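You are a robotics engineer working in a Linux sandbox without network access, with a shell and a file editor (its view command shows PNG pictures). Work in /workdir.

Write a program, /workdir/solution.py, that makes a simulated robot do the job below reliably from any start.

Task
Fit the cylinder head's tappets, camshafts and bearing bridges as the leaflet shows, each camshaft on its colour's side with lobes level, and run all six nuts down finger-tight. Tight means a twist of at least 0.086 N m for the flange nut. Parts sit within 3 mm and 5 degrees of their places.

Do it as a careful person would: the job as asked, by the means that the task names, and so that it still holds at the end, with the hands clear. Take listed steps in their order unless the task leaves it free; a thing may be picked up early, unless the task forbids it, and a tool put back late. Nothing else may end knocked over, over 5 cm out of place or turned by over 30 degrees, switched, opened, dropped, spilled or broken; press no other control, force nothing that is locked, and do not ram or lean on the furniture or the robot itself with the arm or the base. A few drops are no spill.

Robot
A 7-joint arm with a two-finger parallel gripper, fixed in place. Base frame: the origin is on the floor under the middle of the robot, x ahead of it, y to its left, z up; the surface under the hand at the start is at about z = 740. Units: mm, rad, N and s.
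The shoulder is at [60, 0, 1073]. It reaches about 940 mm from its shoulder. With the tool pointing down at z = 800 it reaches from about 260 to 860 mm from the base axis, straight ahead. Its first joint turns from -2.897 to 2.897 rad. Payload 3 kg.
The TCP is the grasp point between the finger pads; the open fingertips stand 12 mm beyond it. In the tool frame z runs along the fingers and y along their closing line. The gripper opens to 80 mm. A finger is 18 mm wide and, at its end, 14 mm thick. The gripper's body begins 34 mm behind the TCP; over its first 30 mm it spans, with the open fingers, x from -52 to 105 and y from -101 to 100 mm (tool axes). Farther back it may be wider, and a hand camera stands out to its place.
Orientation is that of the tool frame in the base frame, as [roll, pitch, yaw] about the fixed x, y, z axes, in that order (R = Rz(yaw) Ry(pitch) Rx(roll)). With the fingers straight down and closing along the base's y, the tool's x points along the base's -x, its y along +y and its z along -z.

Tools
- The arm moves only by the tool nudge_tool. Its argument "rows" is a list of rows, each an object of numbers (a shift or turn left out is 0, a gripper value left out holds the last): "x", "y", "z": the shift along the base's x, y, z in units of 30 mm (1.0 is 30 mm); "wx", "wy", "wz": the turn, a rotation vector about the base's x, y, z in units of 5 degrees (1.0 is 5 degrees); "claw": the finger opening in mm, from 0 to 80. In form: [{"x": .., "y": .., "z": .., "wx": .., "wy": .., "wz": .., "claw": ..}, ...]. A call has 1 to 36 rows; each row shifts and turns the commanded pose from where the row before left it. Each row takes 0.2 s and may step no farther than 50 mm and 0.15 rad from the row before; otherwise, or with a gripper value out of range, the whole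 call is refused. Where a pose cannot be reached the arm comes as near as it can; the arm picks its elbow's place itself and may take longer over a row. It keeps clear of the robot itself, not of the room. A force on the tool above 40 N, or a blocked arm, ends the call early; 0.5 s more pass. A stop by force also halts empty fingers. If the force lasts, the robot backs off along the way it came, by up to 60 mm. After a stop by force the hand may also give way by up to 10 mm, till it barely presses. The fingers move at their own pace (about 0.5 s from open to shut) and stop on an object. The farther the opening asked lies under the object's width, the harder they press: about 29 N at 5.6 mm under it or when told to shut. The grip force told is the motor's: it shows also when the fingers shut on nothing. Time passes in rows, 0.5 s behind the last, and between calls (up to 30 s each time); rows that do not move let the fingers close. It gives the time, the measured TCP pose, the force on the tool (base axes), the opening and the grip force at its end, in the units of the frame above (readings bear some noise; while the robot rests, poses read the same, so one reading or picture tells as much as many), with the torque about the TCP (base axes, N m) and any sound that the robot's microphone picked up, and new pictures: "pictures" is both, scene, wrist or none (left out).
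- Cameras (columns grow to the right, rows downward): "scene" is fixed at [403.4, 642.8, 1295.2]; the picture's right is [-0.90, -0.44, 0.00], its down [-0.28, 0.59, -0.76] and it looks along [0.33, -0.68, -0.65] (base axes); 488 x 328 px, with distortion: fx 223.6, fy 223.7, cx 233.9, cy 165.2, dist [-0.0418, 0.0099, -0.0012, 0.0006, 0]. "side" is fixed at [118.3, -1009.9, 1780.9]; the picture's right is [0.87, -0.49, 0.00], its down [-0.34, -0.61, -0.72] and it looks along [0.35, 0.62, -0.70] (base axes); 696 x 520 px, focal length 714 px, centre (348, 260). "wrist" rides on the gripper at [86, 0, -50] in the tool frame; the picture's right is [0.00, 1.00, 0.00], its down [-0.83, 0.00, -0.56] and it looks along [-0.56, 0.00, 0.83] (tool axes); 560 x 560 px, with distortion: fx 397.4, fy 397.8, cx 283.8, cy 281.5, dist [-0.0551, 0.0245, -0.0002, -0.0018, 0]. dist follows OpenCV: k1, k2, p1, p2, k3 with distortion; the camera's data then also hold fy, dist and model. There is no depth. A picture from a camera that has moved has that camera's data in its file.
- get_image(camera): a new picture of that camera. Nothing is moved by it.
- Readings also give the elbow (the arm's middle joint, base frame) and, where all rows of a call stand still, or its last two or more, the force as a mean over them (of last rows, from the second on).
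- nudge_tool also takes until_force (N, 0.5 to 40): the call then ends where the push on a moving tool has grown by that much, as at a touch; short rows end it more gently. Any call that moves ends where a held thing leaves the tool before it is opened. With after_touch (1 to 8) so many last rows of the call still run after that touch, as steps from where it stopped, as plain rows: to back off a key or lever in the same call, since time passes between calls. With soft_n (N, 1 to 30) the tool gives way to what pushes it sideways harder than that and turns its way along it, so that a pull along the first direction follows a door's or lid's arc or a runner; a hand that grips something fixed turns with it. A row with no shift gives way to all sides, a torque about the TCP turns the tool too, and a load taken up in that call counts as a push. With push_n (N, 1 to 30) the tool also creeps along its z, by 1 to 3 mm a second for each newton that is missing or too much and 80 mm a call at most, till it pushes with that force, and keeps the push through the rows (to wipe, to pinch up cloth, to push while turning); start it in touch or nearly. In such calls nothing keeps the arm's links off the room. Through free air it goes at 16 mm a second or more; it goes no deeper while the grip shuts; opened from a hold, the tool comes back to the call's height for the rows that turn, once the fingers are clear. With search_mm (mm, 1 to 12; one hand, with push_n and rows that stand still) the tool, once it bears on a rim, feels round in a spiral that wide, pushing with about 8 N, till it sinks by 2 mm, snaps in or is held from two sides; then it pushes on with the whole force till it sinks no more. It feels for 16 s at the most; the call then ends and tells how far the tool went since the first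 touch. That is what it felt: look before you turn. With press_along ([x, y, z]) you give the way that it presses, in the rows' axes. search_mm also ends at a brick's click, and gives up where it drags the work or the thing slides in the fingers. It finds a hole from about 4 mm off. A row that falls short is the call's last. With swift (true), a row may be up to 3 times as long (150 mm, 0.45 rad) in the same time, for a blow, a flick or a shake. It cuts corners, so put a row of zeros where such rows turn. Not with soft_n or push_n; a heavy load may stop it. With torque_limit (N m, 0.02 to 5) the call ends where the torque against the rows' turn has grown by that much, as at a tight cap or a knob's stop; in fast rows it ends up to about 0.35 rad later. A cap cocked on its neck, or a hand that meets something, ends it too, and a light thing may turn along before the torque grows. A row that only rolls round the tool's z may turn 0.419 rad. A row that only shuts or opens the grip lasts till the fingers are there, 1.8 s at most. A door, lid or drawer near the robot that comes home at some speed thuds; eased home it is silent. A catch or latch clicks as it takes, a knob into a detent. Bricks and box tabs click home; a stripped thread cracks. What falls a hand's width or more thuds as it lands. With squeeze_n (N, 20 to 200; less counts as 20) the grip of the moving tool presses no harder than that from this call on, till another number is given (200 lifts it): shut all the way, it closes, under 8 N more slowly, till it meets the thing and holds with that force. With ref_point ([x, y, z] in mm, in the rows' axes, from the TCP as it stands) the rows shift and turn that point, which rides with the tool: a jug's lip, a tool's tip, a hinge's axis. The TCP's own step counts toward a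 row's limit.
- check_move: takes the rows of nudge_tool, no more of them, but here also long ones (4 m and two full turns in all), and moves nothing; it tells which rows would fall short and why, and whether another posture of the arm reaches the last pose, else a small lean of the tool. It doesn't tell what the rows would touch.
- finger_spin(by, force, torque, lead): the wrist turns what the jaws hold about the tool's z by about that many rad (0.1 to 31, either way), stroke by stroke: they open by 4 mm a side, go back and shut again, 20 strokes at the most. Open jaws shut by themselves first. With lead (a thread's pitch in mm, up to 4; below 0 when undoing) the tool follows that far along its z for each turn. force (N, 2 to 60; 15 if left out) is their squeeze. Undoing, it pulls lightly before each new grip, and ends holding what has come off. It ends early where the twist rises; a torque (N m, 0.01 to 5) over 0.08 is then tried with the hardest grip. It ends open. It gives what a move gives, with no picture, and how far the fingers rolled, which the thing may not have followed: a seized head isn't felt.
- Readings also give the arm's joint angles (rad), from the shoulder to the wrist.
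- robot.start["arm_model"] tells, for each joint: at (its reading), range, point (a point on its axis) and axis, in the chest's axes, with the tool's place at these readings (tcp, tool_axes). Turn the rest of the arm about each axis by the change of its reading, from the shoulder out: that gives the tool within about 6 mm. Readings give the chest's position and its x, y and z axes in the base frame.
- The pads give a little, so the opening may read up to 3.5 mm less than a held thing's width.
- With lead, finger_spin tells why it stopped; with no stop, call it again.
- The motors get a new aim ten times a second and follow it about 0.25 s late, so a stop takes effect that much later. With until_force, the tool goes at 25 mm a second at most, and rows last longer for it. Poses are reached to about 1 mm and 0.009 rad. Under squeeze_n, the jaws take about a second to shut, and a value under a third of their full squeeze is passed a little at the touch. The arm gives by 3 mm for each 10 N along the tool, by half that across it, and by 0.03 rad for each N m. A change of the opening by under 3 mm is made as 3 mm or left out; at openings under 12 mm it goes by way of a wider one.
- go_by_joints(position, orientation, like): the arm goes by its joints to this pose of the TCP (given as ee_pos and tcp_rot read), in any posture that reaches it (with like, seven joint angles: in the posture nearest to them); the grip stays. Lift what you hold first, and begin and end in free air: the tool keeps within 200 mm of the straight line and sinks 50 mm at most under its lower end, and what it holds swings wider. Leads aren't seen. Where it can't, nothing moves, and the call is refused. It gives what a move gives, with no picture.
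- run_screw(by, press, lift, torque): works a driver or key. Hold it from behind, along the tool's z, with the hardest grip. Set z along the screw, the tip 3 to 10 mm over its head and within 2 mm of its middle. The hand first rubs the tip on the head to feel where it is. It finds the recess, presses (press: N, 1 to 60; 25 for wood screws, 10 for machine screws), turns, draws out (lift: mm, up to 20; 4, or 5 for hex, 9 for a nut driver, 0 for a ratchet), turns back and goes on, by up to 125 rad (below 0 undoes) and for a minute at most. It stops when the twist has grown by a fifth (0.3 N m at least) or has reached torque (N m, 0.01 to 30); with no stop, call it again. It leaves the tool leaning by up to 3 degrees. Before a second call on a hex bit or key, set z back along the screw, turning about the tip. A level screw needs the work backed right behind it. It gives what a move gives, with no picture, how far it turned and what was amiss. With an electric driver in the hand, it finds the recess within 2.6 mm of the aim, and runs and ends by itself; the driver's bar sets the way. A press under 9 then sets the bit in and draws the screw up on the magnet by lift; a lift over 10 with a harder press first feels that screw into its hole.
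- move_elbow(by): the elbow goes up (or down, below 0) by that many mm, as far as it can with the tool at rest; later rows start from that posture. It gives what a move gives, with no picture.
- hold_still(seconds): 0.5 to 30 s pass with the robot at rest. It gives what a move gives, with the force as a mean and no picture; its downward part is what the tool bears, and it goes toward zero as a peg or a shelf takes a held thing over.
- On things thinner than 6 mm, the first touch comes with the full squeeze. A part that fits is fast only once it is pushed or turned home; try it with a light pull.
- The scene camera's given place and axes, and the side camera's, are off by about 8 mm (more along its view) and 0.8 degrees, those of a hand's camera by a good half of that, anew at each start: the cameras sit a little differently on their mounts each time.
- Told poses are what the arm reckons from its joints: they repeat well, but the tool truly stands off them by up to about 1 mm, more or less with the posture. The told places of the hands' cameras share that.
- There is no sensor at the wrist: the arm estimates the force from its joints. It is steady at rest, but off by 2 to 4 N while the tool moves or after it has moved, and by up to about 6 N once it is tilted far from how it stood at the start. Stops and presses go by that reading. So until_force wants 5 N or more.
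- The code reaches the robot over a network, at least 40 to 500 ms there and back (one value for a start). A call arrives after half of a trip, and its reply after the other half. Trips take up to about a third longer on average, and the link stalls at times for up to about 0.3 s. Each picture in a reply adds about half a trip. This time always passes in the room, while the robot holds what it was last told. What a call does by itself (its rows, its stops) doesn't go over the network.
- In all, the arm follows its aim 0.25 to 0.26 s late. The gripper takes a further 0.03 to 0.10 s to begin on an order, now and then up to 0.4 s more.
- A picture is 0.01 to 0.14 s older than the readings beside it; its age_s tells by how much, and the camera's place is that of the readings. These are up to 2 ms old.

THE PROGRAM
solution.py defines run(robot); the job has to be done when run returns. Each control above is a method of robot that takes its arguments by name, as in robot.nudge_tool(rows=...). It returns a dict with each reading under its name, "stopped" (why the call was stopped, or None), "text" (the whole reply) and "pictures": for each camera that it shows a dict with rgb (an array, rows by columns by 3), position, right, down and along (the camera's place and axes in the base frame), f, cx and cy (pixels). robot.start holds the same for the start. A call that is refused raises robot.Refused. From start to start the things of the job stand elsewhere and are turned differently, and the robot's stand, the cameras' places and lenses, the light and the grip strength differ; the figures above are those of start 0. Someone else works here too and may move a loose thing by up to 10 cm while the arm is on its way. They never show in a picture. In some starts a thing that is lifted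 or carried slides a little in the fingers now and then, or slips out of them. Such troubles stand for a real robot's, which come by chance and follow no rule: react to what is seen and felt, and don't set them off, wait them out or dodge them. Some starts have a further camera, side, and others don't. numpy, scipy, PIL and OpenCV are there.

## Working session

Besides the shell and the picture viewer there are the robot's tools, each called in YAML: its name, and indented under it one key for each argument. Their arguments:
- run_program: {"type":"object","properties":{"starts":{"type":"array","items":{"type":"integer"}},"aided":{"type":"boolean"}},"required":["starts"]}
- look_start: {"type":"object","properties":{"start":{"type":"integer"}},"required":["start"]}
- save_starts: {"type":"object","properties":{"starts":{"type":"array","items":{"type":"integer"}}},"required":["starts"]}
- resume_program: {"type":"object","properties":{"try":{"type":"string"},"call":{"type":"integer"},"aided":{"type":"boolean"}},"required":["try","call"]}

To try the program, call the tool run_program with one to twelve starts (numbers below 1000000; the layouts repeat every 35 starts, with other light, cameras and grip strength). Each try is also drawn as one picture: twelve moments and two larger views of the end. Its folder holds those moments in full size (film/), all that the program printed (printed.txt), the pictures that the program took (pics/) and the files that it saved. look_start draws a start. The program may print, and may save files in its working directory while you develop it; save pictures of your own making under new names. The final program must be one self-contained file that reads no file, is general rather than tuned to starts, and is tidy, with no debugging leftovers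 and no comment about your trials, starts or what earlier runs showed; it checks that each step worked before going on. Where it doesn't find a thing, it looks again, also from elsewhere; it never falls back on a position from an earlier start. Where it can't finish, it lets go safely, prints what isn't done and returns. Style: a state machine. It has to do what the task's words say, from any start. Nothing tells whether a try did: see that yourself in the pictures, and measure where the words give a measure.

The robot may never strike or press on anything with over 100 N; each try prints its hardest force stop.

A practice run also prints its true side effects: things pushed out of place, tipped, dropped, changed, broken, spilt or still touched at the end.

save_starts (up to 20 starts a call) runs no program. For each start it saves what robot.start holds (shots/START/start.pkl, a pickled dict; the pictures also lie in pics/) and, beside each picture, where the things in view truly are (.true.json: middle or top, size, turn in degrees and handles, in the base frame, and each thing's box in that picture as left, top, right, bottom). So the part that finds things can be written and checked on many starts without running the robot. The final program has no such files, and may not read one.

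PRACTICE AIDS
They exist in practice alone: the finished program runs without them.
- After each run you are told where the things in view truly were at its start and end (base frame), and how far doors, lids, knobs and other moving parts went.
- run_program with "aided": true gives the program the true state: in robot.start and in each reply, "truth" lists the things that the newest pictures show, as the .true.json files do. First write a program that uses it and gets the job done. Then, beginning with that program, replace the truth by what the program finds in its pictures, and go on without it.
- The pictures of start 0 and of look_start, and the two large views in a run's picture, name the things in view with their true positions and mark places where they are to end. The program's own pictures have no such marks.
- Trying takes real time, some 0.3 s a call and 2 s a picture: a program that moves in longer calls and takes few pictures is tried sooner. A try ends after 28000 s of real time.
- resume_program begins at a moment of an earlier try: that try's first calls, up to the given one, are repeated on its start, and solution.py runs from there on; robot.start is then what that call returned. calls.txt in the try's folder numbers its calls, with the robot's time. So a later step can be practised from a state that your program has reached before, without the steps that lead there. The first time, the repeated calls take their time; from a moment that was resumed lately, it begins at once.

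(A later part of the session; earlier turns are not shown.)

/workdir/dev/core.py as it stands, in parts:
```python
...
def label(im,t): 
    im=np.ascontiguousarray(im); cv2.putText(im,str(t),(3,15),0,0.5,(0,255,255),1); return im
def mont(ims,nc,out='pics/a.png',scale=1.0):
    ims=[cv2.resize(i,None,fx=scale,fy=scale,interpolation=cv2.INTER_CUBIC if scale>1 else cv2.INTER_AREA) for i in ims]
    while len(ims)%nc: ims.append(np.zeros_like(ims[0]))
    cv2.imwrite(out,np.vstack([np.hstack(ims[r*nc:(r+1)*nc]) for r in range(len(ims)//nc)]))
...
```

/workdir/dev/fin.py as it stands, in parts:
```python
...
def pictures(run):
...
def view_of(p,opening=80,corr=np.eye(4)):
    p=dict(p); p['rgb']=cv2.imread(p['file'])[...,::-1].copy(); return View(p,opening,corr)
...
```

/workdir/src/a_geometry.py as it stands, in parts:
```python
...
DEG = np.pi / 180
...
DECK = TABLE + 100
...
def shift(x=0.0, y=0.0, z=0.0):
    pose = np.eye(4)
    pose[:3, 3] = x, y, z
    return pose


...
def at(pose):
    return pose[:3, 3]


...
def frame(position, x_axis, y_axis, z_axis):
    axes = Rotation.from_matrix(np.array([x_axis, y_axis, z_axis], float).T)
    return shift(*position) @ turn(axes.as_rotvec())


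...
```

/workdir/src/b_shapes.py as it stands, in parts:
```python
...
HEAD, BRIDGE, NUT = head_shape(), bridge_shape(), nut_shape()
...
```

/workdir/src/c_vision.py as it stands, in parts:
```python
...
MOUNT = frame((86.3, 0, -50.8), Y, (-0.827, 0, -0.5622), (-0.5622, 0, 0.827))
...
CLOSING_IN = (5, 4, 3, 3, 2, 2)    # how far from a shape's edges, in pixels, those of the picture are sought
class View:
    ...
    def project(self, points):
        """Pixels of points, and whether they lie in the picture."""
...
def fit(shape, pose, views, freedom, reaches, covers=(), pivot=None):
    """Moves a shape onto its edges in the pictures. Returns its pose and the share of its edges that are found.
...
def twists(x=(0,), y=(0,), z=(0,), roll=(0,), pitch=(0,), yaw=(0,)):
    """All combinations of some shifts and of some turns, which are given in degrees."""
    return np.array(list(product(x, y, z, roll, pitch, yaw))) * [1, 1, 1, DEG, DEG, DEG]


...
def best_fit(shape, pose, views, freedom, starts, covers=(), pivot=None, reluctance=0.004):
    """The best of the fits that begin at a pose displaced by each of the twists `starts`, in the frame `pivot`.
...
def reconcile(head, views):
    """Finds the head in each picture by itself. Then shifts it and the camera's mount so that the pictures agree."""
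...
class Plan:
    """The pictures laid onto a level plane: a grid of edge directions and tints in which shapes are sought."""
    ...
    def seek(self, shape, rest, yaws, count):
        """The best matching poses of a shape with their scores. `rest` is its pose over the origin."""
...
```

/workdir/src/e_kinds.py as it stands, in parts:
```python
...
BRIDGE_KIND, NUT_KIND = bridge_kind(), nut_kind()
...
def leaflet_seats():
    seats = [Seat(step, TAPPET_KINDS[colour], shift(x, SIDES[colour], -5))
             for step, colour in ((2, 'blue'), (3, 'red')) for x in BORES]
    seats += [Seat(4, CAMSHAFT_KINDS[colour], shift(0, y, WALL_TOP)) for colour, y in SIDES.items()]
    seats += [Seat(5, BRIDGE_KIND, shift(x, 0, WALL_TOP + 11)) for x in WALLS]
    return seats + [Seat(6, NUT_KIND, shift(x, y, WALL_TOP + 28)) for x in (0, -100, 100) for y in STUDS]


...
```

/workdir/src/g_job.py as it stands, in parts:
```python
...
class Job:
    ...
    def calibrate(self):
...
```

run_program:
  starts: [563,566,568,571,573,575,577,578,580,582,584,586]
  aided: false

```text
start 563: the program ran to its end; ended at 1429 s after 435 calls; force stops 0; side effects: none; picture: runs/047_start563/film.png
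truly, at the start (base frame, mm): blue inlet camshaft middle [681.0, 208.0, 781.0], turned -30.0 degrees; wide bucket tappet middle [157.0, 722.0, 753.0], turned -44.0 degrees; wide bucket tappet middle [172.0, 602.0, 753.0], turned -57.0 degrees; wide bucket tappet middle [367.0, 685.0, 753.0], turned -18.0 degrees; wide bucket tappet middle [460.0, 594.0, 753.0], turned -14.0 degrees; red exhaust camshaft middle [718.0, 272.0, 781.0], turned -30.0 degrees; narrow bucket tappet middle [222.0, 665.0, 753.0], turned -55.0 degrees; narrow bucket tappet middle [332.0, 611.0, 753.0], turned -71.0 degrees; narrow bucket tappet middle [331.0, 748.0, 753.0], turned -18.0 degrees; narrow bucket tappet middle [396.0, 627.0, 753.0], turned -10.0 degrees; bearing bridge middle [82.0, 625.0, 751.0], turned -71.0 degrees; bearing bridge middle [199.0, 444.0, 751.0], turned -40.0 degrees; bearing bridge middle [179.0, 526.0, 751.0], turned -55.0 degrees; flange nut middle [471.0, 213.0, 746.0], turned -28.0 degrees; flange nut middle [414.0, 181.0, 746.0], turned -71.0 degrees; flange nut middle [470.0, 160.0, 746.0], turned -79.0 degrees
truly, at the end (base frame, mm): blue inlet camshaft middle [427.0, 443.0, 864.0], turned -45.0 degrees; wide bucket tappet middle [386.0, 484.0, 835.0], turned -135.0 degrees; wide bucket tappet middle [413.0, 457.0, 835.0], turned -85.0 degrees; wide bucket tappet middle [457.0, 413.0, 835.0], turned -34.0 degrees; wide bucket tappet middle [483.0, 386.0, 835.0], turned -75.0 degrees; red exhaust camshaft middle [370.0, 387.0, 864.0], turned -45.0 degrees; narrow bucket tappet middle [356.0, 400.0, 835.0], turned -99.0 degrees; narrow bucket tappet middle [427.0, 330.0, 835.0], turned -85.0 degrees; narrow bucket tappet middle [400.0, 356.0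, 835.0], turned 12.0 degrees; narrow bucket tappet middle [330.0, 427.0, 835.0], turned -17.0 degrees; bearing bridge middle [406.0, 407.0, 875.0], turned 135.0 degrees; bearing bridge middle [336.0, 477.0, 875.0], turned -45.0 degrees; bearing bridge middle [477.0, 336.0, 875.0], turned 135.0 degrees; flange nut middle [455.0, 455.0, 892.0], turned -84.0 degrees; flange nut middle [385.0, 526.0, 892.0], turned -23.0 degrees; flange nut middle [429.0, 287.0, 892.0], turned -77.0 degrees

start 566: the program ran to its end; ended at 1547 s after 518 calls; force stops 0; side effects: none; picture: runs/047_start566/film.png
truly, at the start (base frame, mm): blue inlet camshaft middle [824.0, 109.0, 781.0], turned -58.0 degrees; wide bucket tappet middle [349.0, 518.0, 753.0], turned -48.0 degrees; wide bucket tappet middle [454.0, 499.0, 753.0], turned -70.0 degrees; wide bucket tappet middle [474.0, 637.0, 753.0], turned -26.0 degrees; wide bucket tappet middle [587.0, 450.0, 753.0], turned -62.0 degrees; red exhaust camshaft middle [887.0, 147.0, 781.0], turned -58.0 degrees; narrow bucket tappet middle [533.0, 483.0, 753.0], turned -60.0 degrees; narrow bucket tappet middle [528.0, 395.0, 753.0], turned -42.0 degrees; narrow bucket tappet middle [396.0, 587.0, 753.0], turned -47.0 degrees; narrow bucket tappet middle [497.0, 437.0, 753.0], turned -23.0 degrees; bearing bridge middle [273.0, 418.0, 751.0], turned -64.0 degrees; bearing bridge middle [348.0, 395.0, 751.0], turned -50.0 degrees; bearing bridge middle [429.0, 309.0, 751.0], turned -25.0 degrees; flange nut middle [653.0, 24.0, 746.0], turned -84.0 degrees; flange nut middle [685.0, -41.0, 746.0], turned -45.0 degrees; flange nut middle [806.0, -88.0, 746.0], turned -24.0 degrees
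truly, at the end (base frame, mm): blue inlet camshaft middle [639.0, 302.0, 864.0], turned -45.0 degrees; wide bucket tappet middle [598.0, 342.0, 835.0], turned -139.0 degrees; wide bucket tappet middle [625.0, 315.0, 835.0], turned -86.0 degrees; wide bucket tappet middle [669.0, 271.0, 835.0], turned -40.0 degrees; wide bucket tappet middle [696.0, 245.0, 835.0], turned -74.0 degrees; red exhaust camshaft middle [582.0, 245.0, 864.0], turned -45.0 degrees; narrow bucket tappet middle [639.0, 188.0, 835.0], turned -74.0 degrees; narrow bucket tappet middle [612.0, 215.0, 835.0], turned 136.0 degrees; narrow bucket tappet middle [542.0, 286.0, 835.0], turned -92.0 degrees; narrow bucket tappet middle [569.0, 259.0, 835.0], turned -56.0 degrees; bearing bridge middle [619.0, 265.0, 875.0], turned 135.0 degrees; bearing bridge middle [689.0, 194.0, 875.0], turned -44.0 degrees; bearing bridge middle [548.0, 336.0, 875.0], turned -45.0 degrees; flange nut middle [641.0, 146.0, 892.0], turned -84.0 degrees; flange nut middle [570.0, 216.0, 892.0], turned -83.0 degrees; flange nut middle [738.0, 243.0, 892.0], turned -24.0 degrees

start 568: the program ran to its end; ended at 2413 s after 889 calls; force stops 1, the hardest at 40 N; side effects: none; picture: runs/047_start568/film.png
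truly, at the start (base frame, mm): blue inlet camshaft middle [677.0, 126.0, 781.0], turned -44.0 degrees; wide bucket tappet middle [171.0, 658.0, 753.0], turned -8.0 degrees; wide bucket tappet middle [409.0, 481.0, 753.0], turned -31.0 degrees; wide bucket tappet middle [344.0, 705.0, 753.0], turned -6.0 degrees; wide bucket tappet middle [443.0, 561.0, 753.0], turned -16.0 degrees; red exhaust camshaft middle [729.0, 179.0, 781.0], turned -44.0 degrees; narrow bucket tappet middle [337.0, 551.0, 753.0], turned -68.0 degrees; narrow bucket tappet middle [302.0, 488.0, 753.0], turned -24.0 degrees; narrow bucket tappet middle [224.0, 622.0, 753.0], turned -56.0 degrees; narrow bucket tappet middle [285.0, 600.0, 753.0], turned -45.0 degrees; bearing bridge middle [119.0, 512.0, 751.0], turned -70.0 degrees; bearing bridge middle [208.0, 492.0, 751.0], turned -49.0 degrees; bearing bridge middle [295.0, 381.0, 751.0], turned -41.0 degrees; flange nut middle [521.0, 189.0, 746.0], turned -46.0 degrees; flange nut middle [457.0, 76.0, 746.0], turned -35.0 degrees; flange nut middle [506.0, 30.0, 746.0], turned -28.0 degrees
truly, at the end (base frame, mm): blue inlet camshaft middle [497.0, 372.0, 864.0], turned -45.0 degrees; wide bucket tappet middle [528.0, 342.0, 835.0], turned 164.0 degrees; wide bucket tappet middle [554.0, 316.0, 835.0], turned -29.0 degrees; wide bucket tappet middle [457.0, 413.0, 835.0], turned -94.0 degrees; wide bucket tappet middle [484.0, 386.0, 835.0], turned -32.0 degrees; red exhaust camshaft middle [440.0, 316.0, 864.0], turned -45.0 degrees; narrow bucket tappet middle [427.0, 330.0, 835.0], turned -83.0 degrees; narrow bucket tappet middle [471.0, 286.0, 835.0], turned 18.0 degrees; narrow bucket tappet middle [400.0, 357.0, 835.0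], turned 77.0 degrees; narrow bucket tappet middle [498.0, 259.0, 835.0], turned -78.0 degrees; bearing bridge middle [477.0, 337.0, 875.0], turned 135.0 degrees; bearing bridge middle [549.0, 265.0, 875.0], turned -45.0 degrees; bearing bridge middle [407.0, 407.0, 875.0], turned -45.0 degrees; flange nut middle [597.0, 314.0, 892.0], turned 22.0 degrees; flange nut middle [455.0, 455.0, 892.0], turned -23.0 degrees; flange nut middle [358.0, 358.0, 892.0], turned -16.0 degrees

start 571: the program ran to its end; ended at 1436 s after 470 calls; force stops 0; side effects: none; picture: runs/047_start571/film.png
truly, at the start (base frame, mm): blue inlet camshaft middle [573.0, -391.0, 781.0], turned -64.0 degrees; wide bucket tappet middle [532.0, 336.0, 753.0], turned -58.0 degrees; wide bucket tappet middle [560.0, 210.0, 753.0], turned -84.0 degrees; wide bucket tappet middle [688.0, 246.0, 753.0], turned -110.0 degrees; wide bucket tappet middle [650.0, 80.0, 753.0], turned -118.0 degrees; red exhaust camshaft middle [639.0, -359.0, 781.0], turned -64.0 degrees; narrow bucket tappet middle [604.0, 300.0, 753.0], turned -106.0 degrees; narrow bucket tappet middle [437.0, 174.0, 753.0], turned -118.0 degrees; narrow bucket tappet middle [504.0, 394.0, 753.0], turned -101.0 degrees; narrow bucket tappet middle [652.0, 173.0, 753.0], turned -105.0 degrees; bearing bridge middle [410.0, 301.0, 751.0], turned -79.0 degrees; bearing bridge middle [433.0, 223.0, 751.0], turned -94.0 degrees; bearing bridge middle [401.0, 118.0, 751.0], turned -97.0 degrees; flange nut middle [391.0, -242.0, 746.0], turned -86.0 degrees; flange nut middle [413.0, -356.0, 746.0], turned -95.0 degrees; flange nut middle [322.0, -385.0, 746.0], turned -68.0 degrees
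truly, at the end (base frame, mm): blue inlet camshaft middle [565.0, -38.0, 864.0], turned -90.0 degrees; wide bucket tappet middle [565.0, -119.0, 835.0], turned -118.0 degrees; wide bucket tappet middle [565.0, -19.0, 835.0], turned -157.0 degrees; wide bucket tappet middle [565.0, 19.0, 835.0], turned -140.0 degrees; wide bucket tappet middle [565.0, -81.0, 835.0], turned 62.0 degrees; red exhaust camshaft middle [485.0, -38.0, 864.0], turned -90.0 degrees; narrow bucket tappet middle [485.0, -81.0, 835.0], turned -137.0 degrees; narrow bucket tappet middle [485.0, -119.0, 835.0], turned -87.0 degrees; narrow bucket tappet middle [485.0, 20.0, 835.0], turned -149.0 degrees; narrow bucket tappet middle [485.0, -19.0, 835.0], turned -120.0 degrees; bearing bridge middle [525.0, -150.0, 875.0], turned -90.0 degrees; bearing bridge middle [525.0, -49.0, 875.0], turned 90.0 degrees; bearing bridge middle [525.0, 51.0, 875.0], turned -90.0 degrees; flange nut middle [456.0, -50.0, 892.0], turned -69.0 degrees; flange nut middle [594.0, 50.0, 892.0], turned -23.0 degrees; flange nut middle [594.0, -50.0, 892.0], turned 111.0 degrees

start 573: the program ran to its end; ended at 1524 s after 486 calls; force stops 0; side effects: none; picture: runs/047_start573/film.png
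truly, at the start (base frame, mm): blue inlet camshaft middle [634.0, -415.0, 781.0], turned -76.0 degrees; wide bucket tappet middle [498.0, 226.0, 753.0], turned -74.0 degrees; wide bucket tappet middle [552.0, 190.0, 753.0], turned -89.0 degrees; wide bucket tappet middle [739.0, 252.0, 753.0], turned -63.0 degrees; wide bucket tappet middle [757.0, -3.0, 753.0], turned -90.0 degrees; red exhaust camshaft middle [705.0, -397.0, 781.0], turned -76.0 degrees; narrow bucket tappet middle [599.0, 253.0, 753.0], turned -66.0 degrees; narrow bucket tappet middle [593.0, 49.0, 753.0], turned -115.0 degrees; narrow bucket tappet middle [644.0, 354.0, 753.0], turned -88.0 degrees; narrow bucket tappet middle [611.0, 105.0, 753.0], turned -83.0 degrees; bearing bridge middle [462.0, 289.0, 751.0], turned -92.0 degrees; bearing bridge middle [437.0, 66.0, 751.0], turned -94.0 degrees; bearing bridge middle [493.0, 128.0, 751.0], turned -101.0 degrees; flange nut middle [435.0, -289.0, 746.0], turned -68.0 degrees; flange nut middle [543.0, -354.0, 746.0], turned -66.0 degrees; flange nut middle [376.0, -246.0, 746.0], turned -71.0 degrees
truly, at the end (base frame, mm): blue inlet camshaft middle [615.0, -88.0, 864.0], turned -90.0 degrees; wide bucket tappet middle [615.0, -131.0, 835.0], turned -103.0 degrees; wide bucket tappet middle [615.0, -69.0, 835.0], turned -163.0 degrees; wide bucket tappet middle [615.0, -31.0, 835.0], turned -151.0 degrees; wide bucket tappet middle [615.0, -169.0, 835.0], turned -137.0 degrees; red exhaust camshaft middle [535.0, -88.0, 864.0], turned -90.0 degrees; narrow bucket tappet middle [535.0, -68.0, 835.0], turned -110.0 degrees; narrow bucket tappet middle [535.0, -169.0, 835.0], turned -116.0 degrees; narrow bucket tappet middle [535.0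, -31.0, 835.0], turned -148.0 degrees; narrow bucket tappet middle [535.0, -131.0, 835.0], turned -112.0 degrees; bearing bridge middle [575.0, -100.0, 875.0], turned 90.0 degrees; bearing bridge middle [575.0, -200.0, 875.0], turned -90.0 degrees; bearing bridge middle [575.0, 1.0, 875.0], turned 90.0 degrees; flange nut middle [506.0, -200.0, 892.0], turned -69.0 degrees; flange nut middle [506.0, 0.0, 892.0], turned 53.0 degrees; flange nut middle [644.0, 0.0, 892.0], turned 112.0 degrees

start 575: the program ran to its end; ended at 1525 s after 497 calls; force stops 0; side effects: none; picture: runs/047_start575/film.png
truly, at the start (base frame, mm): blue inlet camshaft middle [650.0, 217.0, 781.0], turned -20.0 degrees; wide bucket tappet middle [117.0, 694.0, 753.0], turned -24.0 degrees; wide bucket tappet middle [254.0, 620.0, 753.0], turned -36.0 degrees; wide bucket tappet middle [369.0, 667.0, 753.0], turned -50.0 degrees; wide bucket tappet middle [321.0, 529.0, 753.0], turned -34.0 degrees; red exhaust camshaft middle [675.0, 286.0, 781.0], turned -20.0 degrees; narrow bucket tappet middle [214.0, 583.0, 753.0], turned -56.0 degrees; narrow bucket tappet middle [440.0, 597.0, 753.0], turned -55.0 degrees; narrow bucket tappet middle [249.0, 830.0, 753.0], turned -69.0 degrees; narrow bucket tappet middle [347.0, 608.0, 753.0], turned -25.0 degrees; bearing bridge middle [54.0, 567.0, 751.0], turned -66.0 degrees; bearing bridge middle [104.0, 528.0, 751.0], turned -46.0 degrees; bearing bridge middle [166.0, 475.0, 751.0], turned -23.0 degrees; flange nut middle [401.0, 181.0, 746.0], turned -14.0 degrees; flange nut middle [473.0, 116.0, 746.0], turned -50.0 degrees; flange nut middle [514.0, 24.0, 746.0], turned -38.0 degrees
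truly, at the end (base frame, mm): blue inlet camshaft middle [427.0, 443.0, 864.0], turned -45.0 degrees; wide bucket tappet middle [457.0, 413.0, 835.0], turned -54.0 degrees; wide bucket tappet middle [386.0, 484.0, 835.0], turned -110.0 degrees; wide bucket tappet middle [484.0, 386.0, 835.0], turned -36.0 degrees; wide bucket tappet middle [413.0, 457.0, 835.0], turned -34.0 degrees; red exhaust camshaft middle [370.0, 387.0, 864.0], turned -45.0 degrees; narrow bucket tappet middle [329.0, 427.0, 835.0], turned 64.0 degrees; narrow bucket tappet middle [427.0, 329.0, 835.0], turned -145.0 degrees; narrow bucket tappet middle [401.0, 356.0, 835.0], turned -9.0 degrees; narrow bucket tappet middle [356.0, 400.0, 835.0], turned -40.0 degrees; bearing bridge middle [407.0, 407.0, 875.0], turned 134.0 degrees; bearing bridge middle [478.0, 336.0, 875.0], turned -45.0 degrees; bearing bridge middle [336.0, 477.0, 875.0], turned -45.0 degrees; flange nut middle [429.0, 287.0, 892.0], turned -17.0 degrees; flange nut middle [455.0, 455.0, 892.0], turned -85.0 degrees; flange nut middle [358.0, 358.0, 892.0], turned -24.0 degrees

start 577: the program ran to its end; ended at 1789 s after 595 calls; force stops 0; side effects: none; picture: runs/047_start577/film.png
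truly, at the start (base frame, mm): blue inlet camshaft middle [799.0, 38.0, 781.0], turned -51.0 degrees; wide bucket tappet middle [248.0, 463.0, 753.0], turned -36.0 degrees; wide bucket tappet middle [374.0, 419.0, 753.0], turned -43.0 degrees; wide bucket tappet middle [426.0, 544.0, 753.0], turned -60.0 degrees; wide bucket tappet middle [487.0, 415.0, 753.0], turned -18.0 degrees; red exhaust camshaft middle [856.0, 84.0, 781.0], turned -51.0 degrees; narrow bucket tappet middle [384.0, 329.0, 753.0], turned -19.0 degrees; narrow bucket tappet middle [483.0, 336.0, 753.0], turned -29.0 degrees; narrow bucket tappet middle [430.0, 621.0, 753.0], turned -73.0 degrees; narrow bucket tappet middle [495.0, 523.0, 753.0], turned -10.0 degrees; bearing bridge middle [192.0, 363.0, 751.0], turned -20.0 degrees; bearing bridge middle [279.0, 323.0, 751.0], turned -41.0 degrees; bearing bridge middle [376.0, 230.0, 751.0], turned -33.0 degrees; flange nut middle [629.0, 60.0, 746.0], turned -49.0 degrees; flange nut middle [612.0, -134.0, 746.0], turned -39.0 degrees; flange nut middle [694.0, -122.0, 746.0], turned -74.0 degrees
truly, at the end (base frame, mm): blue inlet camshaft middle [568.0, 231.0, 864.0], turned -45.0 degrees; wide bucket tappet middle [625.0, 174.0, 835.0], turned -82.0 degrees; wide bucket tappet middle [528.0, 272.0, 835.0], turned -88.0 degrees; wide bucket tappet middle [554.0, 245.0, 835.0], turned -90.0 degrees; wide bucket tappet middle [598.0, 201.0, 835.0], turned -34.0 degrees; red exhaust camshaft middle [512.0, 174.0, 864.0], turned -45.0 degrees; narrow bucket tappet middle [471.0, 215.0, 835.0], turned -35.0 degrees; narrow bucket tappet middle [542.0, 144.0, 835.0], turned -123.0 degrees; narrow bucket tappet middle [498.0, 188.0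, 835.0], turned -39.0 degrees; bearing bridge middle [548.0, 195.0, 875.0], turned -45.0 degrees; bearing bridge middle [619.0, 124.0, 875.0], turned -45.0 degrees; bearing bridge middle [477.0, 265.0, 875.0], turned -45.0 degrees; flange nut middle [668.0, 173.0, 892.0], turned -41.0 degrees; flange nut middle [597.0, 243.0, 892.0], turned 39.0 degrees; flange nut middle [526.0, 314.0, 892.0], turned -25.0 degrees; flange nut middle [499.0, 146.0, 892.0], turned -82.0 degrees

start 578: the program ran to its end; ended at 1579 s after 476 calls; force stops 0; side effects: none; picture: runs/047_start578/film.png
truly, at the start (base frame, mm): blue inlet camshaft middle [683.0, 119.0, 781.0], turned -30.0 degrees; wide bucket tappet middle [34.0, 590.0, 753.0], turned -23.0 degrees; wide bucket tappet middle [258.0, 551.0, 753.0], turned -35.0 degrees; wide bucket tappet middle [242.0, 641.0, 753.0], turned -52.0 degrees; wide bucket tappet middle [320.0, 464.0, 753.0], turned -25.0 degrees; red exhaust camshaft middle [720.0, 184.0, 781.0], turned -30.0 degrees; narrow bucket tappet middle [181.0, 628.0, 753.0], turned -38.0 degrees; narrow bucket tappet middle [265.0, 427.0, 753.0], turned -33.0 degrees; narrow bucket tappet middle [314.0, 749.0, 753.0], turned -59.0 degrees; narrow bucket tappet middle [378.0, 588.0, 753.0], turned -27.0 degrees; bearing bridge middle [96.0, 537.0, 751.0], turned -27.0 degrees; bearing bridge middle [147.0, 479.0, 751.0], turned -52.0 degrees; bearing bridge middle [180.0, 421.0, 751.0], turned -41.0 degrees; flange nut middle [483.0, 142.0, 746.0], turned -67.0 degrees; flange nut middle [466.0, 9.0, 746.0], turned -23.0 degrees; flange nut middle [512.0, -33.0, 746.0], turned -41.0 degrees
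truly, at the end (base frame, mm): blue inlet camshaft middle [426.0, 373.0, 864.0], turned -45.0 degrees; wide bucket tappet middle [413.0, 386.0, 835.0], turned -68.0 degrees; wide bucket tappet middle [457.0, 342.0, 835.0], turned -66.0 degrees; wide bucket tappet middle [386.0, 413.0, 835.0], turned -124.0 degrees; wide bucket tappet middle [484.0, 316.0, 835.0], turned -40.0 degrees; red exhaust camshaft middle [370.0, 316.0, 864.0], turned -45.0 degrees; narrow bucket tappet middle [357.0, 330.0, 835.0], turned 82.0 degrees; narrow bucket tappet middle [427.0, 259.0, 835.0], turned -47.0 degrees; narrow bucket tappet middle [329.0, 356.0, 835.0], turned 61.0 degrees; narrow bucket tappet middle [400.0, 286.0, 835.0], turned -130.0 degrees; bearing bridge middle [477.0, 265.0, 875.0], turned -45.0 degrees; bearing bridge middle [407.0, 336.0, 875.0], turned 135.0 degrees; bearing bridge middle [336.0, 407.0, 875.0], turned 135.0 degrees; flange nut middle [287.0, 358.0, 892.0], turned -81.0 degrees; flange nut middle [385.0, 455.0, 892.0], turned 97.0 degrees; flange nut middle [358.0, 287.0, 892.0], turned -16.0 degrees

start 580: the program ran to its end; ended at 1503 s after 470 calls; force stops 0; side effects: none; picture: runs/047_start580/film.png
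truly, at the start (base frame, mm): blue inlet camshaft middle [554.0, -127.0, 781.0], turned -72.0 degrees; wide bucket tappet middle [571.0, 542.0, 753.0], turned -84.0 degrees; wide bucket tappet middle [581.0, 424.0, 753.0], turned -103.0 degrees; wide bucket tappet middle [695.0, 427.0, 753.0], turned -109.0 degrees; wide bucket tappet middle [611.0, 333.0, 753.0], turned -72.0 degrees; red exhaust camshaft middle [625.0, -104.0, 781.0], turned -72.0 degrees; narrow bucket tappet middle [601.0, 481.0, 753.0], turned -95.0 degrees; narrow bucket tappet middle [671.0, 323.0, 753.0], turned -91.0 degrees; narrow bucket tappet middle [707.0, 525.0, 753.0], turned -107.0 degrees; narrow bucket tappet middle [695.0, 368.0, 753.0], turned -89.0 degrees; bearing bridge middle [445.0, 528.0, 751.0], turned -106.0 degrees; bearing bridge middle [427.0, 433.0, 751.0], turned -80.0 degrees; bearing bridge middle [426.0, 352.0, 751.0], turned -105.0 degrees; flange nut middle [353.0, -11.0, 746.0], turned -63.0 degrees; flange nut middle [328.0, -60.0, 746.0], turned -95.0 degrees; flange nut middle [369.0, -71.0, 746.0], turned -70.0 degrees
truly, at the end (base frame, mm): blue inlet camshaft middle [565.0, 162.0, 864.0], turned -90.0 degrees; wide bucket tappet middle [565.0, 219.0, 835.0], turned -144.0 degrees; wide bucket tappet middle [565.0, 181.0, 835.0], turned -117.0 degrees; wide bucket tappet middle [565.0, 119.0, 835.0], turned -120.0 degrees; wide bucket tappet middle [565.0, 81.0, 835.0], turned -102.0 degrees; red exhaust camshaft middle [485.0, 162.0, 864.0], turned -90.0 degrees; narrow bucket tappet middle [485.0, 219.0, 835.0], turned -124.0 degrees; narrow bucket tappet middle [485.0, 181.0, 835.0], turned -90.0 degrees; narrow bucket tappet middle [485.0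, 81.0, 835.0], turned 120.0 degrees; narrow bucket tappet middle [485.0, 119.0, 835.0], turned -91.0 degrees; bearing bridge middle [525.0, 150.0, 875.0], turned -90.0 degrees; bearing bridge middle [525.0, 51.0, 875.0], turned -90.0 degrees; bearing bridge middle [525.0, 251.0, 875.0], turned -90.0 degrees; flange nut middle [594.0, 250.0, 892.0], turned -92.0 degrees; flange nut middle [594.0, 50.0, 892.0], turned -10.0 degrees; flange nut middle [456.0, 50.0, 892.0], turned -63.0 degrees

start 582: the program ran to its end; ended at 1475 s after 503 calls; force stops 0; side effects: none; picture: runs/047_start582/film.png
truly, at the start (base frame, mm): blue inlet camshaft middle [708.0, 151.0, 781.0], turned -46.0 degrees; wide bucket tappet middle [206.0, 523.0, 753.0], turned -48.0 degrees; wide bucket tappet middle [339.0, 447.0, 753.0], turned -46.0 degrees; wide bucket tappet middle [322.0, 636.0, 753.0], turned -39.0 degrees; wide bucket tappet middle [403.0, 567.0, 753.0], turned -37.0 degrees; red exhaust camshaft middle [761.0, 202.0, 781.0], turned -46.0 degrees; narrow bucket tappet middle [311.0, 539.0, 753.0], turned -30.0 degrees; narrow bucket tappet middle [435.0, 519.0, 753.0], turned -44.0 degrees; narrow bucket tappet middle [339.0, 741.0, 753.0], turned -9.0 degrees; narrow bucket tappet middle [377.0, 508.0, 753.0], turned -69.0 degrees; bearing bridge middle [123.0, 537.0, 751.0], turned -51.0 degrees; bearing bridge middle [272.0, 357.0, 751.0], turned -64.0 degrees; bearing bridge middle [223.0, 438.0, 751.0], turned -57.0 degrees; flange nut middle [602.0, 159.0, 746.0], turned -72.0 degrees; flange nut middle [560.0, 188.0, 746.0], turned -24.0 degrees; flange nut middle [594.0, -66.0, 746.0], turned -13.0 degrees
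truly, at the end (base frame, mm): blue inlet camshaft middle [497.0, 372.0, 864.0], turned -45.0 degrees; wide bucket tappet middle [457.0, 413.0, 835.0], turned -155.0 degrees; wide bucket tappet middle [554.0, 315.0, 835.0], turned -75.0 degrees; wide bucket tappet middle [483.0, 386.0, 835.0], turned -69.0 degrees; wide bucket tappet middle [527.0, 342.0, 835.0], turned -157.0 degrees; red exhaust camshaft middle [441.0, 316.0, 864.0], turned -45.0 degrees; narrow bucket tappet middle [400.0, 356.0, 835.0], turned -61.0 degrees; narrow bucket tappet middle [498.0, 259.0, 835.0], turned -64.0 degrees; narrow bucket tappet middle [471.0, 286.0, 835.0], turned 95.0 degrees; narrow bucket tappet middle [427.0, 329.0, 835.0], turned -85.0 degrees; bearing bridge middle [478.0, 336.0, 875.0], turned 135.0 degrees; bearing bridge middle [547.0, 266.0, 875.0], turned -45.0 degrees; bearing bridge middle [406.0, 407.0, 875.0], turned -45.0 degrees; flange nut middle [455.0, 455.0, 892.0], turned -154.0 degrees; flange nut middle [429.0, 287.0, 892.0], turned 105.0 degrees; flange nut middle [499.0, 216.0, 892.0], turned -84.0 degrees

start 584: the program ran to its end; ended at 1807 s after 664 calls; force stops 0; side effects: none; picture: runs/047_start584/film.png
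truly, at the start (base frame, mm): blue inlet camshaft middle [-18.0, -557.0, 781.0], turned -176.0 degrees; wide bucket tappet middle [704.0, -514.0, 753.0], turned -154.0 degrees; wide bucket tappet middle [468.0, -392.0, 753.0], turned -156.0 degrees; wide bucket tappet middle [575.0, -518.0, 753.0], turned 150.0 degrees; wide bucket tappet middle [477.0, -666.0, 753.0], turned 173.0 degrees; red exhaust camshaft middle [-13.0, -631.0, 781.0], turned -176.0 degrees; narrow bucket tappet middle [644.0, -591.0, 753.0], turned -160.0 degrees; narrow bucket tappet middle [445.0, -530.0, 753.0], turned -164.0 degrees; narrow bucket tappet middle [756.0, -447.0, 753.0], turned 164.0 degrees; narrow bucket tappet middle [558.0, -691.0, 753.0], turned 171.0 degrees; bearing bridge middle [695.0, -391.0, 751.0], turned -172.0 degrees; bearing bridge middle [613.0, -350.0, 751.0], turned 173.0 degrees; bearing bridge middle [536.0, -383.0, 751.0], turned -179.0 degrees; flange nut middle [122.0, -314.0, 746.0], turned 179.0 degrees; flange nut middle [26.0, -303.0, 746.0], turned -176.0 degrees; flange nut middle [-94.0, -476.0, 746.0], turned -147.0 degrees
truly, at the end (base frame, mm): blue inlet camshaft middle [312.0, -515.0, 864.0], turned -180.0 degrees; wide bucket tappet middle [231.0, -515.0, 835.0], turned 87.0 degrees; wide bucket tappet middle [269.0, -515.0, 835.0], turned -36.0 degrees; wide bucket tappet middle [369.0, -515.0, 835.0], turned 75.0 degrees; wide bucket tappet middle [331.0, -515.0, 835.0], turned 158.0 degrees; red exhaust camshaft middle [312.0, -435.0, 864.0], turned 180.0 degrees; narrow bucket tappet middle [269.0, -435.0, 835.0], turned -115.0 degrees; narrow bucket tappet middle [369.0, -435.0, 835.0], turned -169.0 degrees; narrow bucket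 tappet middle [331.0, -435.0, 835.0], turned 50.0 degrees; bearing bridge middle [200.0, -475.0, 875.0], turned -180.0 degrees; bearing bridge middle [300.0, -475.0, 875.0], turned -180.0 degrees; bearing bridge middle [400.0, -475.0, 875.0], turned 180.0 degrees; flange nut middle [400.0, -406.0, 892.0], turned -99.0 degrees; flange nut middle [400.0, -544.0, 892.0], turned -159.0 degrees; flange nut middle [300.0, -406.0, 892.0], turned -34.0 degrees; flange nut middle [200.0, -544.0, 892.0], turned 80.0 degrees

start 586: the program ran to its end; ended at 1582 s after 486 calls; force stops 0; side effects: none; picture: runs/047_start586/film.png
truly, at the start (base frame, mm): blue inlet camshaft middle [752.0, 170.0, 781.0], turned -67.0 degrees; wide bucket tappet middle [387.0, 734.0, 753.0], turned -31.0 degrees; wide bucket tappet middle [362.0, 531.0, 753.0], turned -48.0 degrees; wide bucket tappet middle [544.0, 672.0, 753.0], turned -50.0 degrees; wide bucket tappet middle [492.0, 550.0, 753.0], turned -51.0 degrees; red exhaust camshaft middle [821.0, 198.0, 781.0], turned -67.0 degrees; narrow bucket tappet middle [342.0, 603.0, 753.0], turned -30.0 degrees; narrow bucket tappet middle [583.0, 528.0, 753.0], turned -68.0 degrees; narrow bucket tappet middle [463.0, 660.0, 753.0], turned -12.0 degrees; narrow bucket tappet middle [518.0, 623.0, 753.0], turned -49.0 degrees; bearing bridge middle [224.0, 537.0, 751.0], turned -35.0 degrees; bearing bridge middle [246.0, 448.0, 751.0], turned -33.0 degrees; bearing bridge middle [357.0, 357.0, 751.0], turned -30.0 degrees; flange nut middle [572.0, 79.0, 746.0], turned -54.0 degrees; flange nut middle [589.0, 38.0, 746.0], turned -36.0 degrees; flange nut middle [655.0, 54.0, 746.0], turned -71.0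 degrees
truly, at the end (base frame, mm): blue inlet camshaft middle [568.0, 372.0, 864.0], turned -45.0 degrees; wide bucket tappet middle [599.0, 342.0, 835.0], turned 29.0 degrees; wide bucket tappet middle [528.0, 413.0, 835.0], turned -123.0 degrees; wide bucket tappet middle [625.0, 315.0, 835.0], turned -140.0 degrees; wide bucket tappet middle [554.0, 386.0, 835.0], turned -67.0 degrees; red exhaust camshaft middle [512.0, 316.0, 864.0], turned -45.0 degrees; narrow bucket tappet middle [471.0, 356.0, 835.0], turned -74.0 degrees; narrow bucket tappet middle [542.0, 286.0, 835.0], turned -128.0 degrees; narrow bucket tappet middle [498.0, 330.0, 835.0], turned -41.0 degrees; narrow bucket tappet middle [568.0, 259.0, 835.0], turned -78.0 degrees; bearing bridge middle [619.0, 265.0, 875.0], turned -45.0 degrees; bearing bridge middle [549.0, 336.0, 875.0], turned -45.0 degrees; bearing bridge middle [478.0, 406.0, 875.0], turned -45.0 degrees; flange nut middle [597.0, 385.0, 892.0], turned -84.0 degrees; flange nut middle [668.0, 314.0, 892.0], turned -24.0 degrees; flange nut middle [570.0, 216.0, 892.0], turned -85.0 degrees
```

```bash
cd /workdir && md5sum solution.py old/solution_047.py runs/047_start563/solution.py && cat runs/047_start*/printed.txt | wc -c && timeout 560 python3 dev/ends.py 047
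```

```text
3b6ee09d77703cb851ea5a332efc2dbe  solution.py
3b6ee09d77703cb851ea5a332efc2dbe  old/solution_047.py
3b6ee09d77703cb851ea5a332efc2dbe  runs/047_start563/solution.py
0
563 roll -1.4 (q0.80) +0.2 (q0.80) spins 15
566 roll -0.1 (q0.78) +1.3 (q0.80) spins 15
568 roll -0.0 (q0.70) +0.0 (q0.71) spins 16
571 roll +0.7 (q0.79) +0.9 (q0.81) spins 13
573 roll +0.2 (q0.80) +0.4 (q0.83) spins 13
575 roll -0.1 (q0.80) +0.0 (q0.76) spins 13
577 roll -0.3 (q0.72) +1.3 (q0.68) spins 17
578 roll +0.0 (q0.80) +0.4 (q0.78) spins 15
580 roll -0.1 (q0.81) -0.4 (q0.83) spins 15
582 roll -0.4 (q0.77) -0.2 (q0.81) spins 13
584 roll -0.1 (q0.82) -0.3 (q0.80) spins 12
586 roll +0.1 (q0.81) -0.0 (q0.81) spins 12
```

View /workdir/pics/a.png

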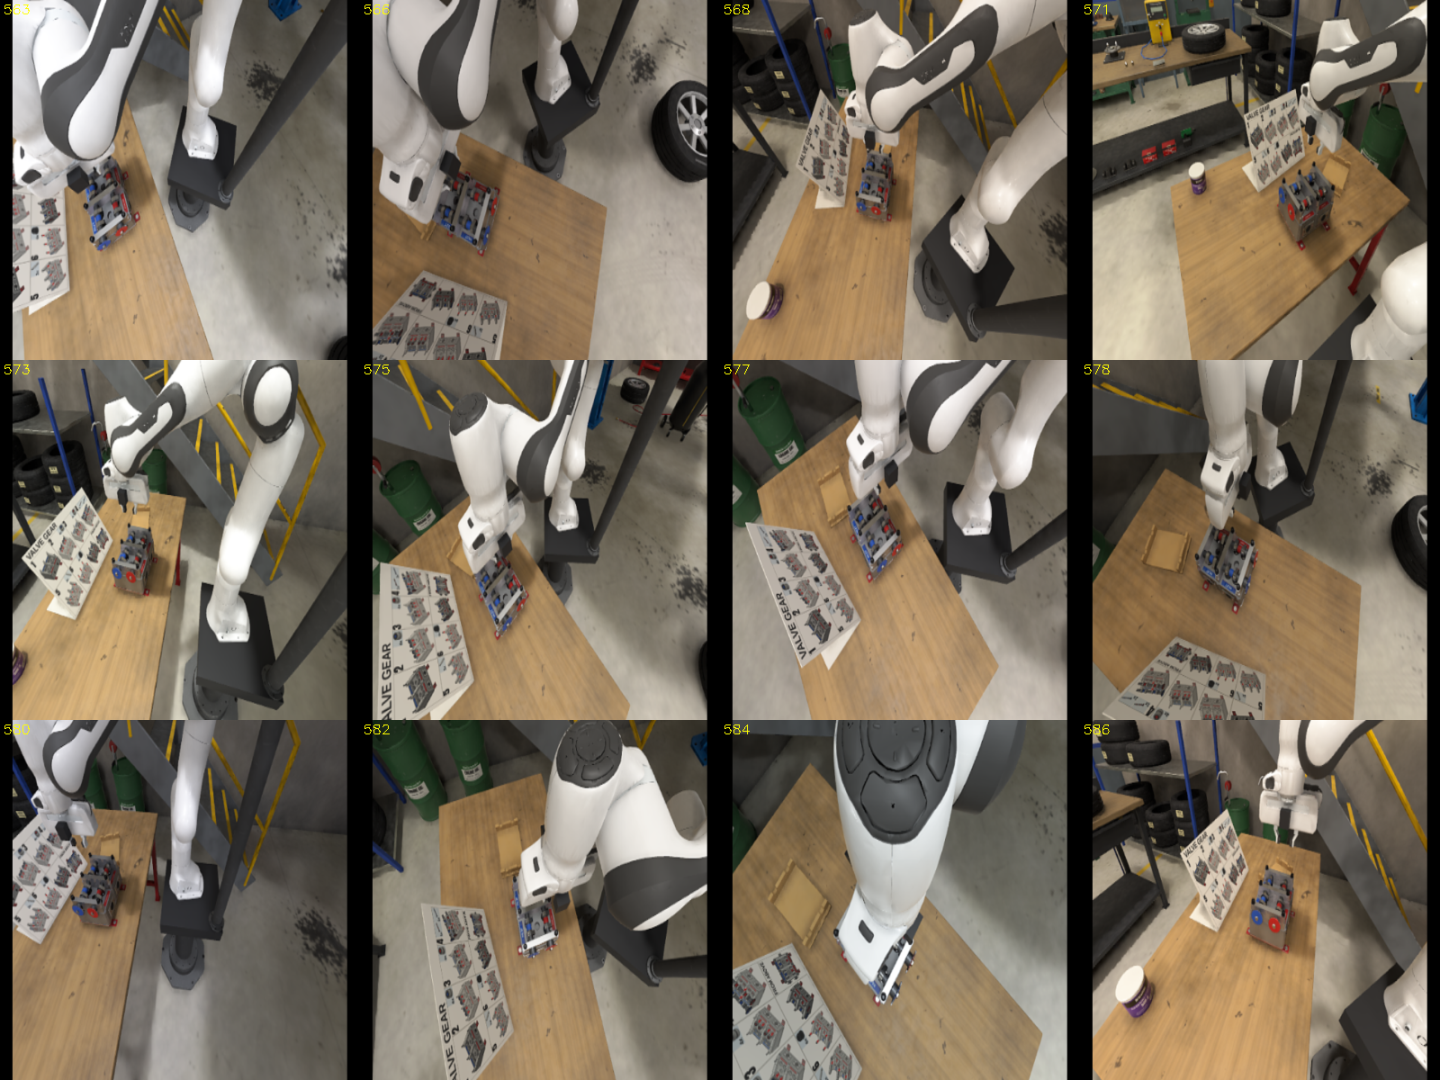

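```bash
cd /workdir && cat > dev/nuts.py <<'EOF'
"""nuts.py BATCH: each nut after its last spin (montage a.png) and the look-again episodes (b.png)"""
from fin import *
H = pickle.load(open('dev/lay.pkl', 'rb'))[0]
crops, eps = [], []
for run in sorted(glob.glob(f'runs/{sys.argv[1]}_start*')):
    run = run[5:]; s = int(run.split('start')[1]); P = pictures(run)
    names = [l.split()[3] for l in open(f'runs/{run}/calls.txt') if l.split()[0].isdigit()]
    gi = [i for i, n in enumerate(names) if n == 'get_image']
    v = view_of(P[0]); head = Plan([v], at(H[s % 35]), 260, 3).seek(HEAD, shift(z=DECK), np.arange(0, 360, 6) * DEG, 1)[0][1]
    hv = [view_of(p) for p in P[1:6]]; head, corr = calibrate(reconcile(head, hv), [], hv, CLOSING_IN)
    seats = leaflet_seats(); got = {}
    for k, i in enumerate(gi):
        if names[i - 2] == 'finger_spin':
            view = view_of(P[k], 20, corr)
            j = min(range(13, 19), key=lambda j: norm((at(head @ seats[j].pose) - at(view.tool))[:2])); seat = seats[j]
            covers = [(HEAD, head)] + [(x.kind.shape, head @ x.pose) for x in seats[:13]]
            h = fit(HEAD, head, [view], (1, 1, 0.7, 0, 0, 0.002), CLOSING_IN, covers[1:] + [(NUT, head @ seat.pose)])[0]
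            pose, q = best_fit(NUT, h @ seat.pose, [view], NUT_KIND.rattle, twists(z=(0, 3, 6), yaw=(0, -20, 20)), covers)
            u, w = view.project(at(head @ seat.pose)[None])[0][0].astype(int)
            got[j] = (at(inv(h @ seat.pose) @ pose)[2], view.rgb[w - 70:w + 50, u - 60:u + 60, ::-1])
    crops += [label(got[j][1], s) if j in got else np.zeros((120, 120, 3), np.uint8) for j in range(13, 19)]
    tools = [inv(head) @ frame(p['position'], p['right'], p['down'], p['along']) @ inv(MOUNT) for p in P]
    high = [at(t)[2] > 125 for t in tools]
    starts = [k for k in range(13, len(P) - 2) if high[k] and high[k + 1] and not high[k - 1] and not high[k - 2]]
    print(s, 'nut z', ' '.join(f'{got[j][0]:+.1f}' if j in got else '--' for j in range(13, 19)), '| again', [(k, round(P[k]['t'])) for k in starts], flush=True)
    for k in starts: eps += [label(cv2.resize(cv2.imread(P[k - 1]['file']), (200, 200), interpolation=cv2.INTER_AREA), f'{s} {k - 1}')]
mont(crops, 12, scale=0.85); mont(eps, 7, 'pics/b.png')
EOF
timeout 570 python3 dev/nuts.py 047
```

```text
563 nut z +0.3 +0.1 +0.4 +0.2 -0.2 +0.7 | again []
566 nut z +0.5 -0.0 +0.3 +0.8 +0.0 +0.9 | again [(55, 320)]
568 nut z -0.2 -0.1 +0.1 +0.0 -0.7 -0.4 | again [(24, 136), (66, 378), (97, 547), (106, 635), (113, 715), (120, 797), (129, 875), (140, 1001), (147, 1084), (156, 1163)]
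571 nut z -0.0 -0.1 +0.1 -0.2 -0.1 -0.2 | again []
573 nut z +0.2 +0.1 +0.0 +0.1 +0.1 +0.2 | again [(22, 142)]
575 nut z -0.2 -0.1 +0.1 -0.1 -0.6 -0.1 | again []
577 nut z +0.1 +0.1 +0.5 -0.2 -0.2 +0.4 | again [(35, 172), (63, 326), (99, 499)]
578 nut z +0.1 +0.2 -0.0 +0.4 -0.2 +0.1 | again []
580 nut z +0.3 +0.5 +0.3 +0.3 +0.1 +0.2 | again []
582 nut z -0.0 -0.2 -0.1 -0.3 -0.3 -0.0 | again [(92, 580)]
584 nut z -0.0 -0.2 -0.0 -0.7 -0.2 -0.1 | again [(48, 256), (65, 354), (78, 448), (116, 678)]
586 nut z +0.1 +0.0 +0.4 +0.1 +0.1 +0.6 | again [(95, 841)]
```

View /workdir/pics/a.png

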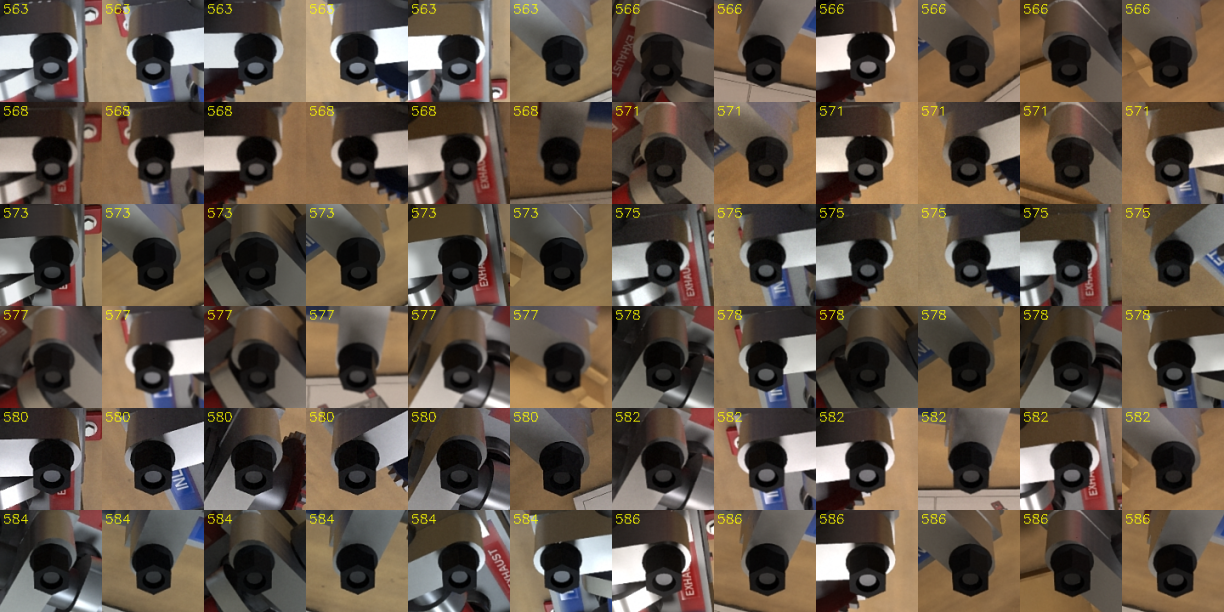

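View /workdir/pics/b.png

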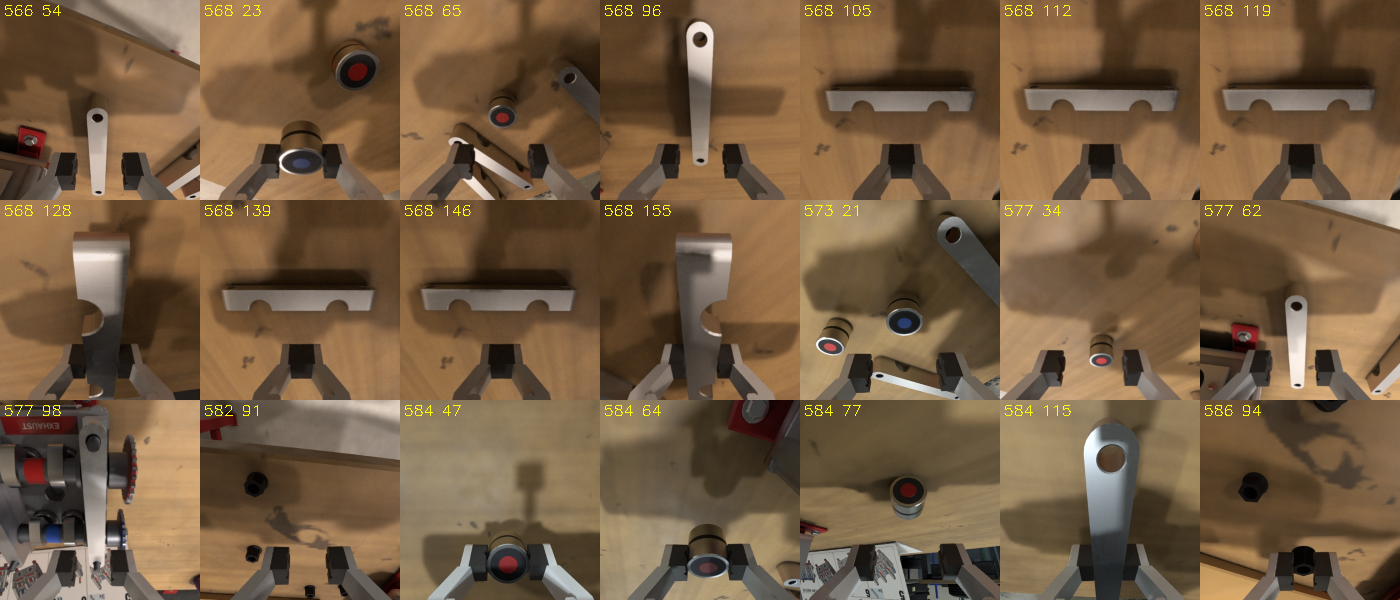

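```bash
cd /workdir && cat > dev/pv.py <<'EOF'
from fin import *
ims = []
for a in sys.argv[3:]:
    run, idx = a.split(':'); P = pictures(run)
    ims += [label(cv2.resize(cv2.imread(P[int(i)]['file']), (int(sys.argv[2]),) * 2, interpolation=cv2.INTER_AREA), f"{run[-3:]} {i} t{P[int(i)]['t']:.0f}") for i in idx.split(',')]
mont(ims, int(sys.argv[1]))
EOF
python3 dev/pv.py 7 190 047_start568:66,70,97,101,130,133,136,157,160,162,163,164,165,166 047_start573:22,25,26 047_start577:35,38,97,99 047_start577:102,105,106 047_start582:92,95 047_start586:95,98; awk '$2>=535 && $2<=550' runs/047_start568/calls.txt | awk '{printf "%s:%s:%s ", $1, $2, substr($4,1,3)}'
```

```text
354:537.3:nud 355:538.1:nud 356:539.1:nud 357:540.7:nud 358:541.7:nud 359:544.5:nud 360:544.8:che 361:546.8:nud 362:546.9:get 363:547.1:che 
```

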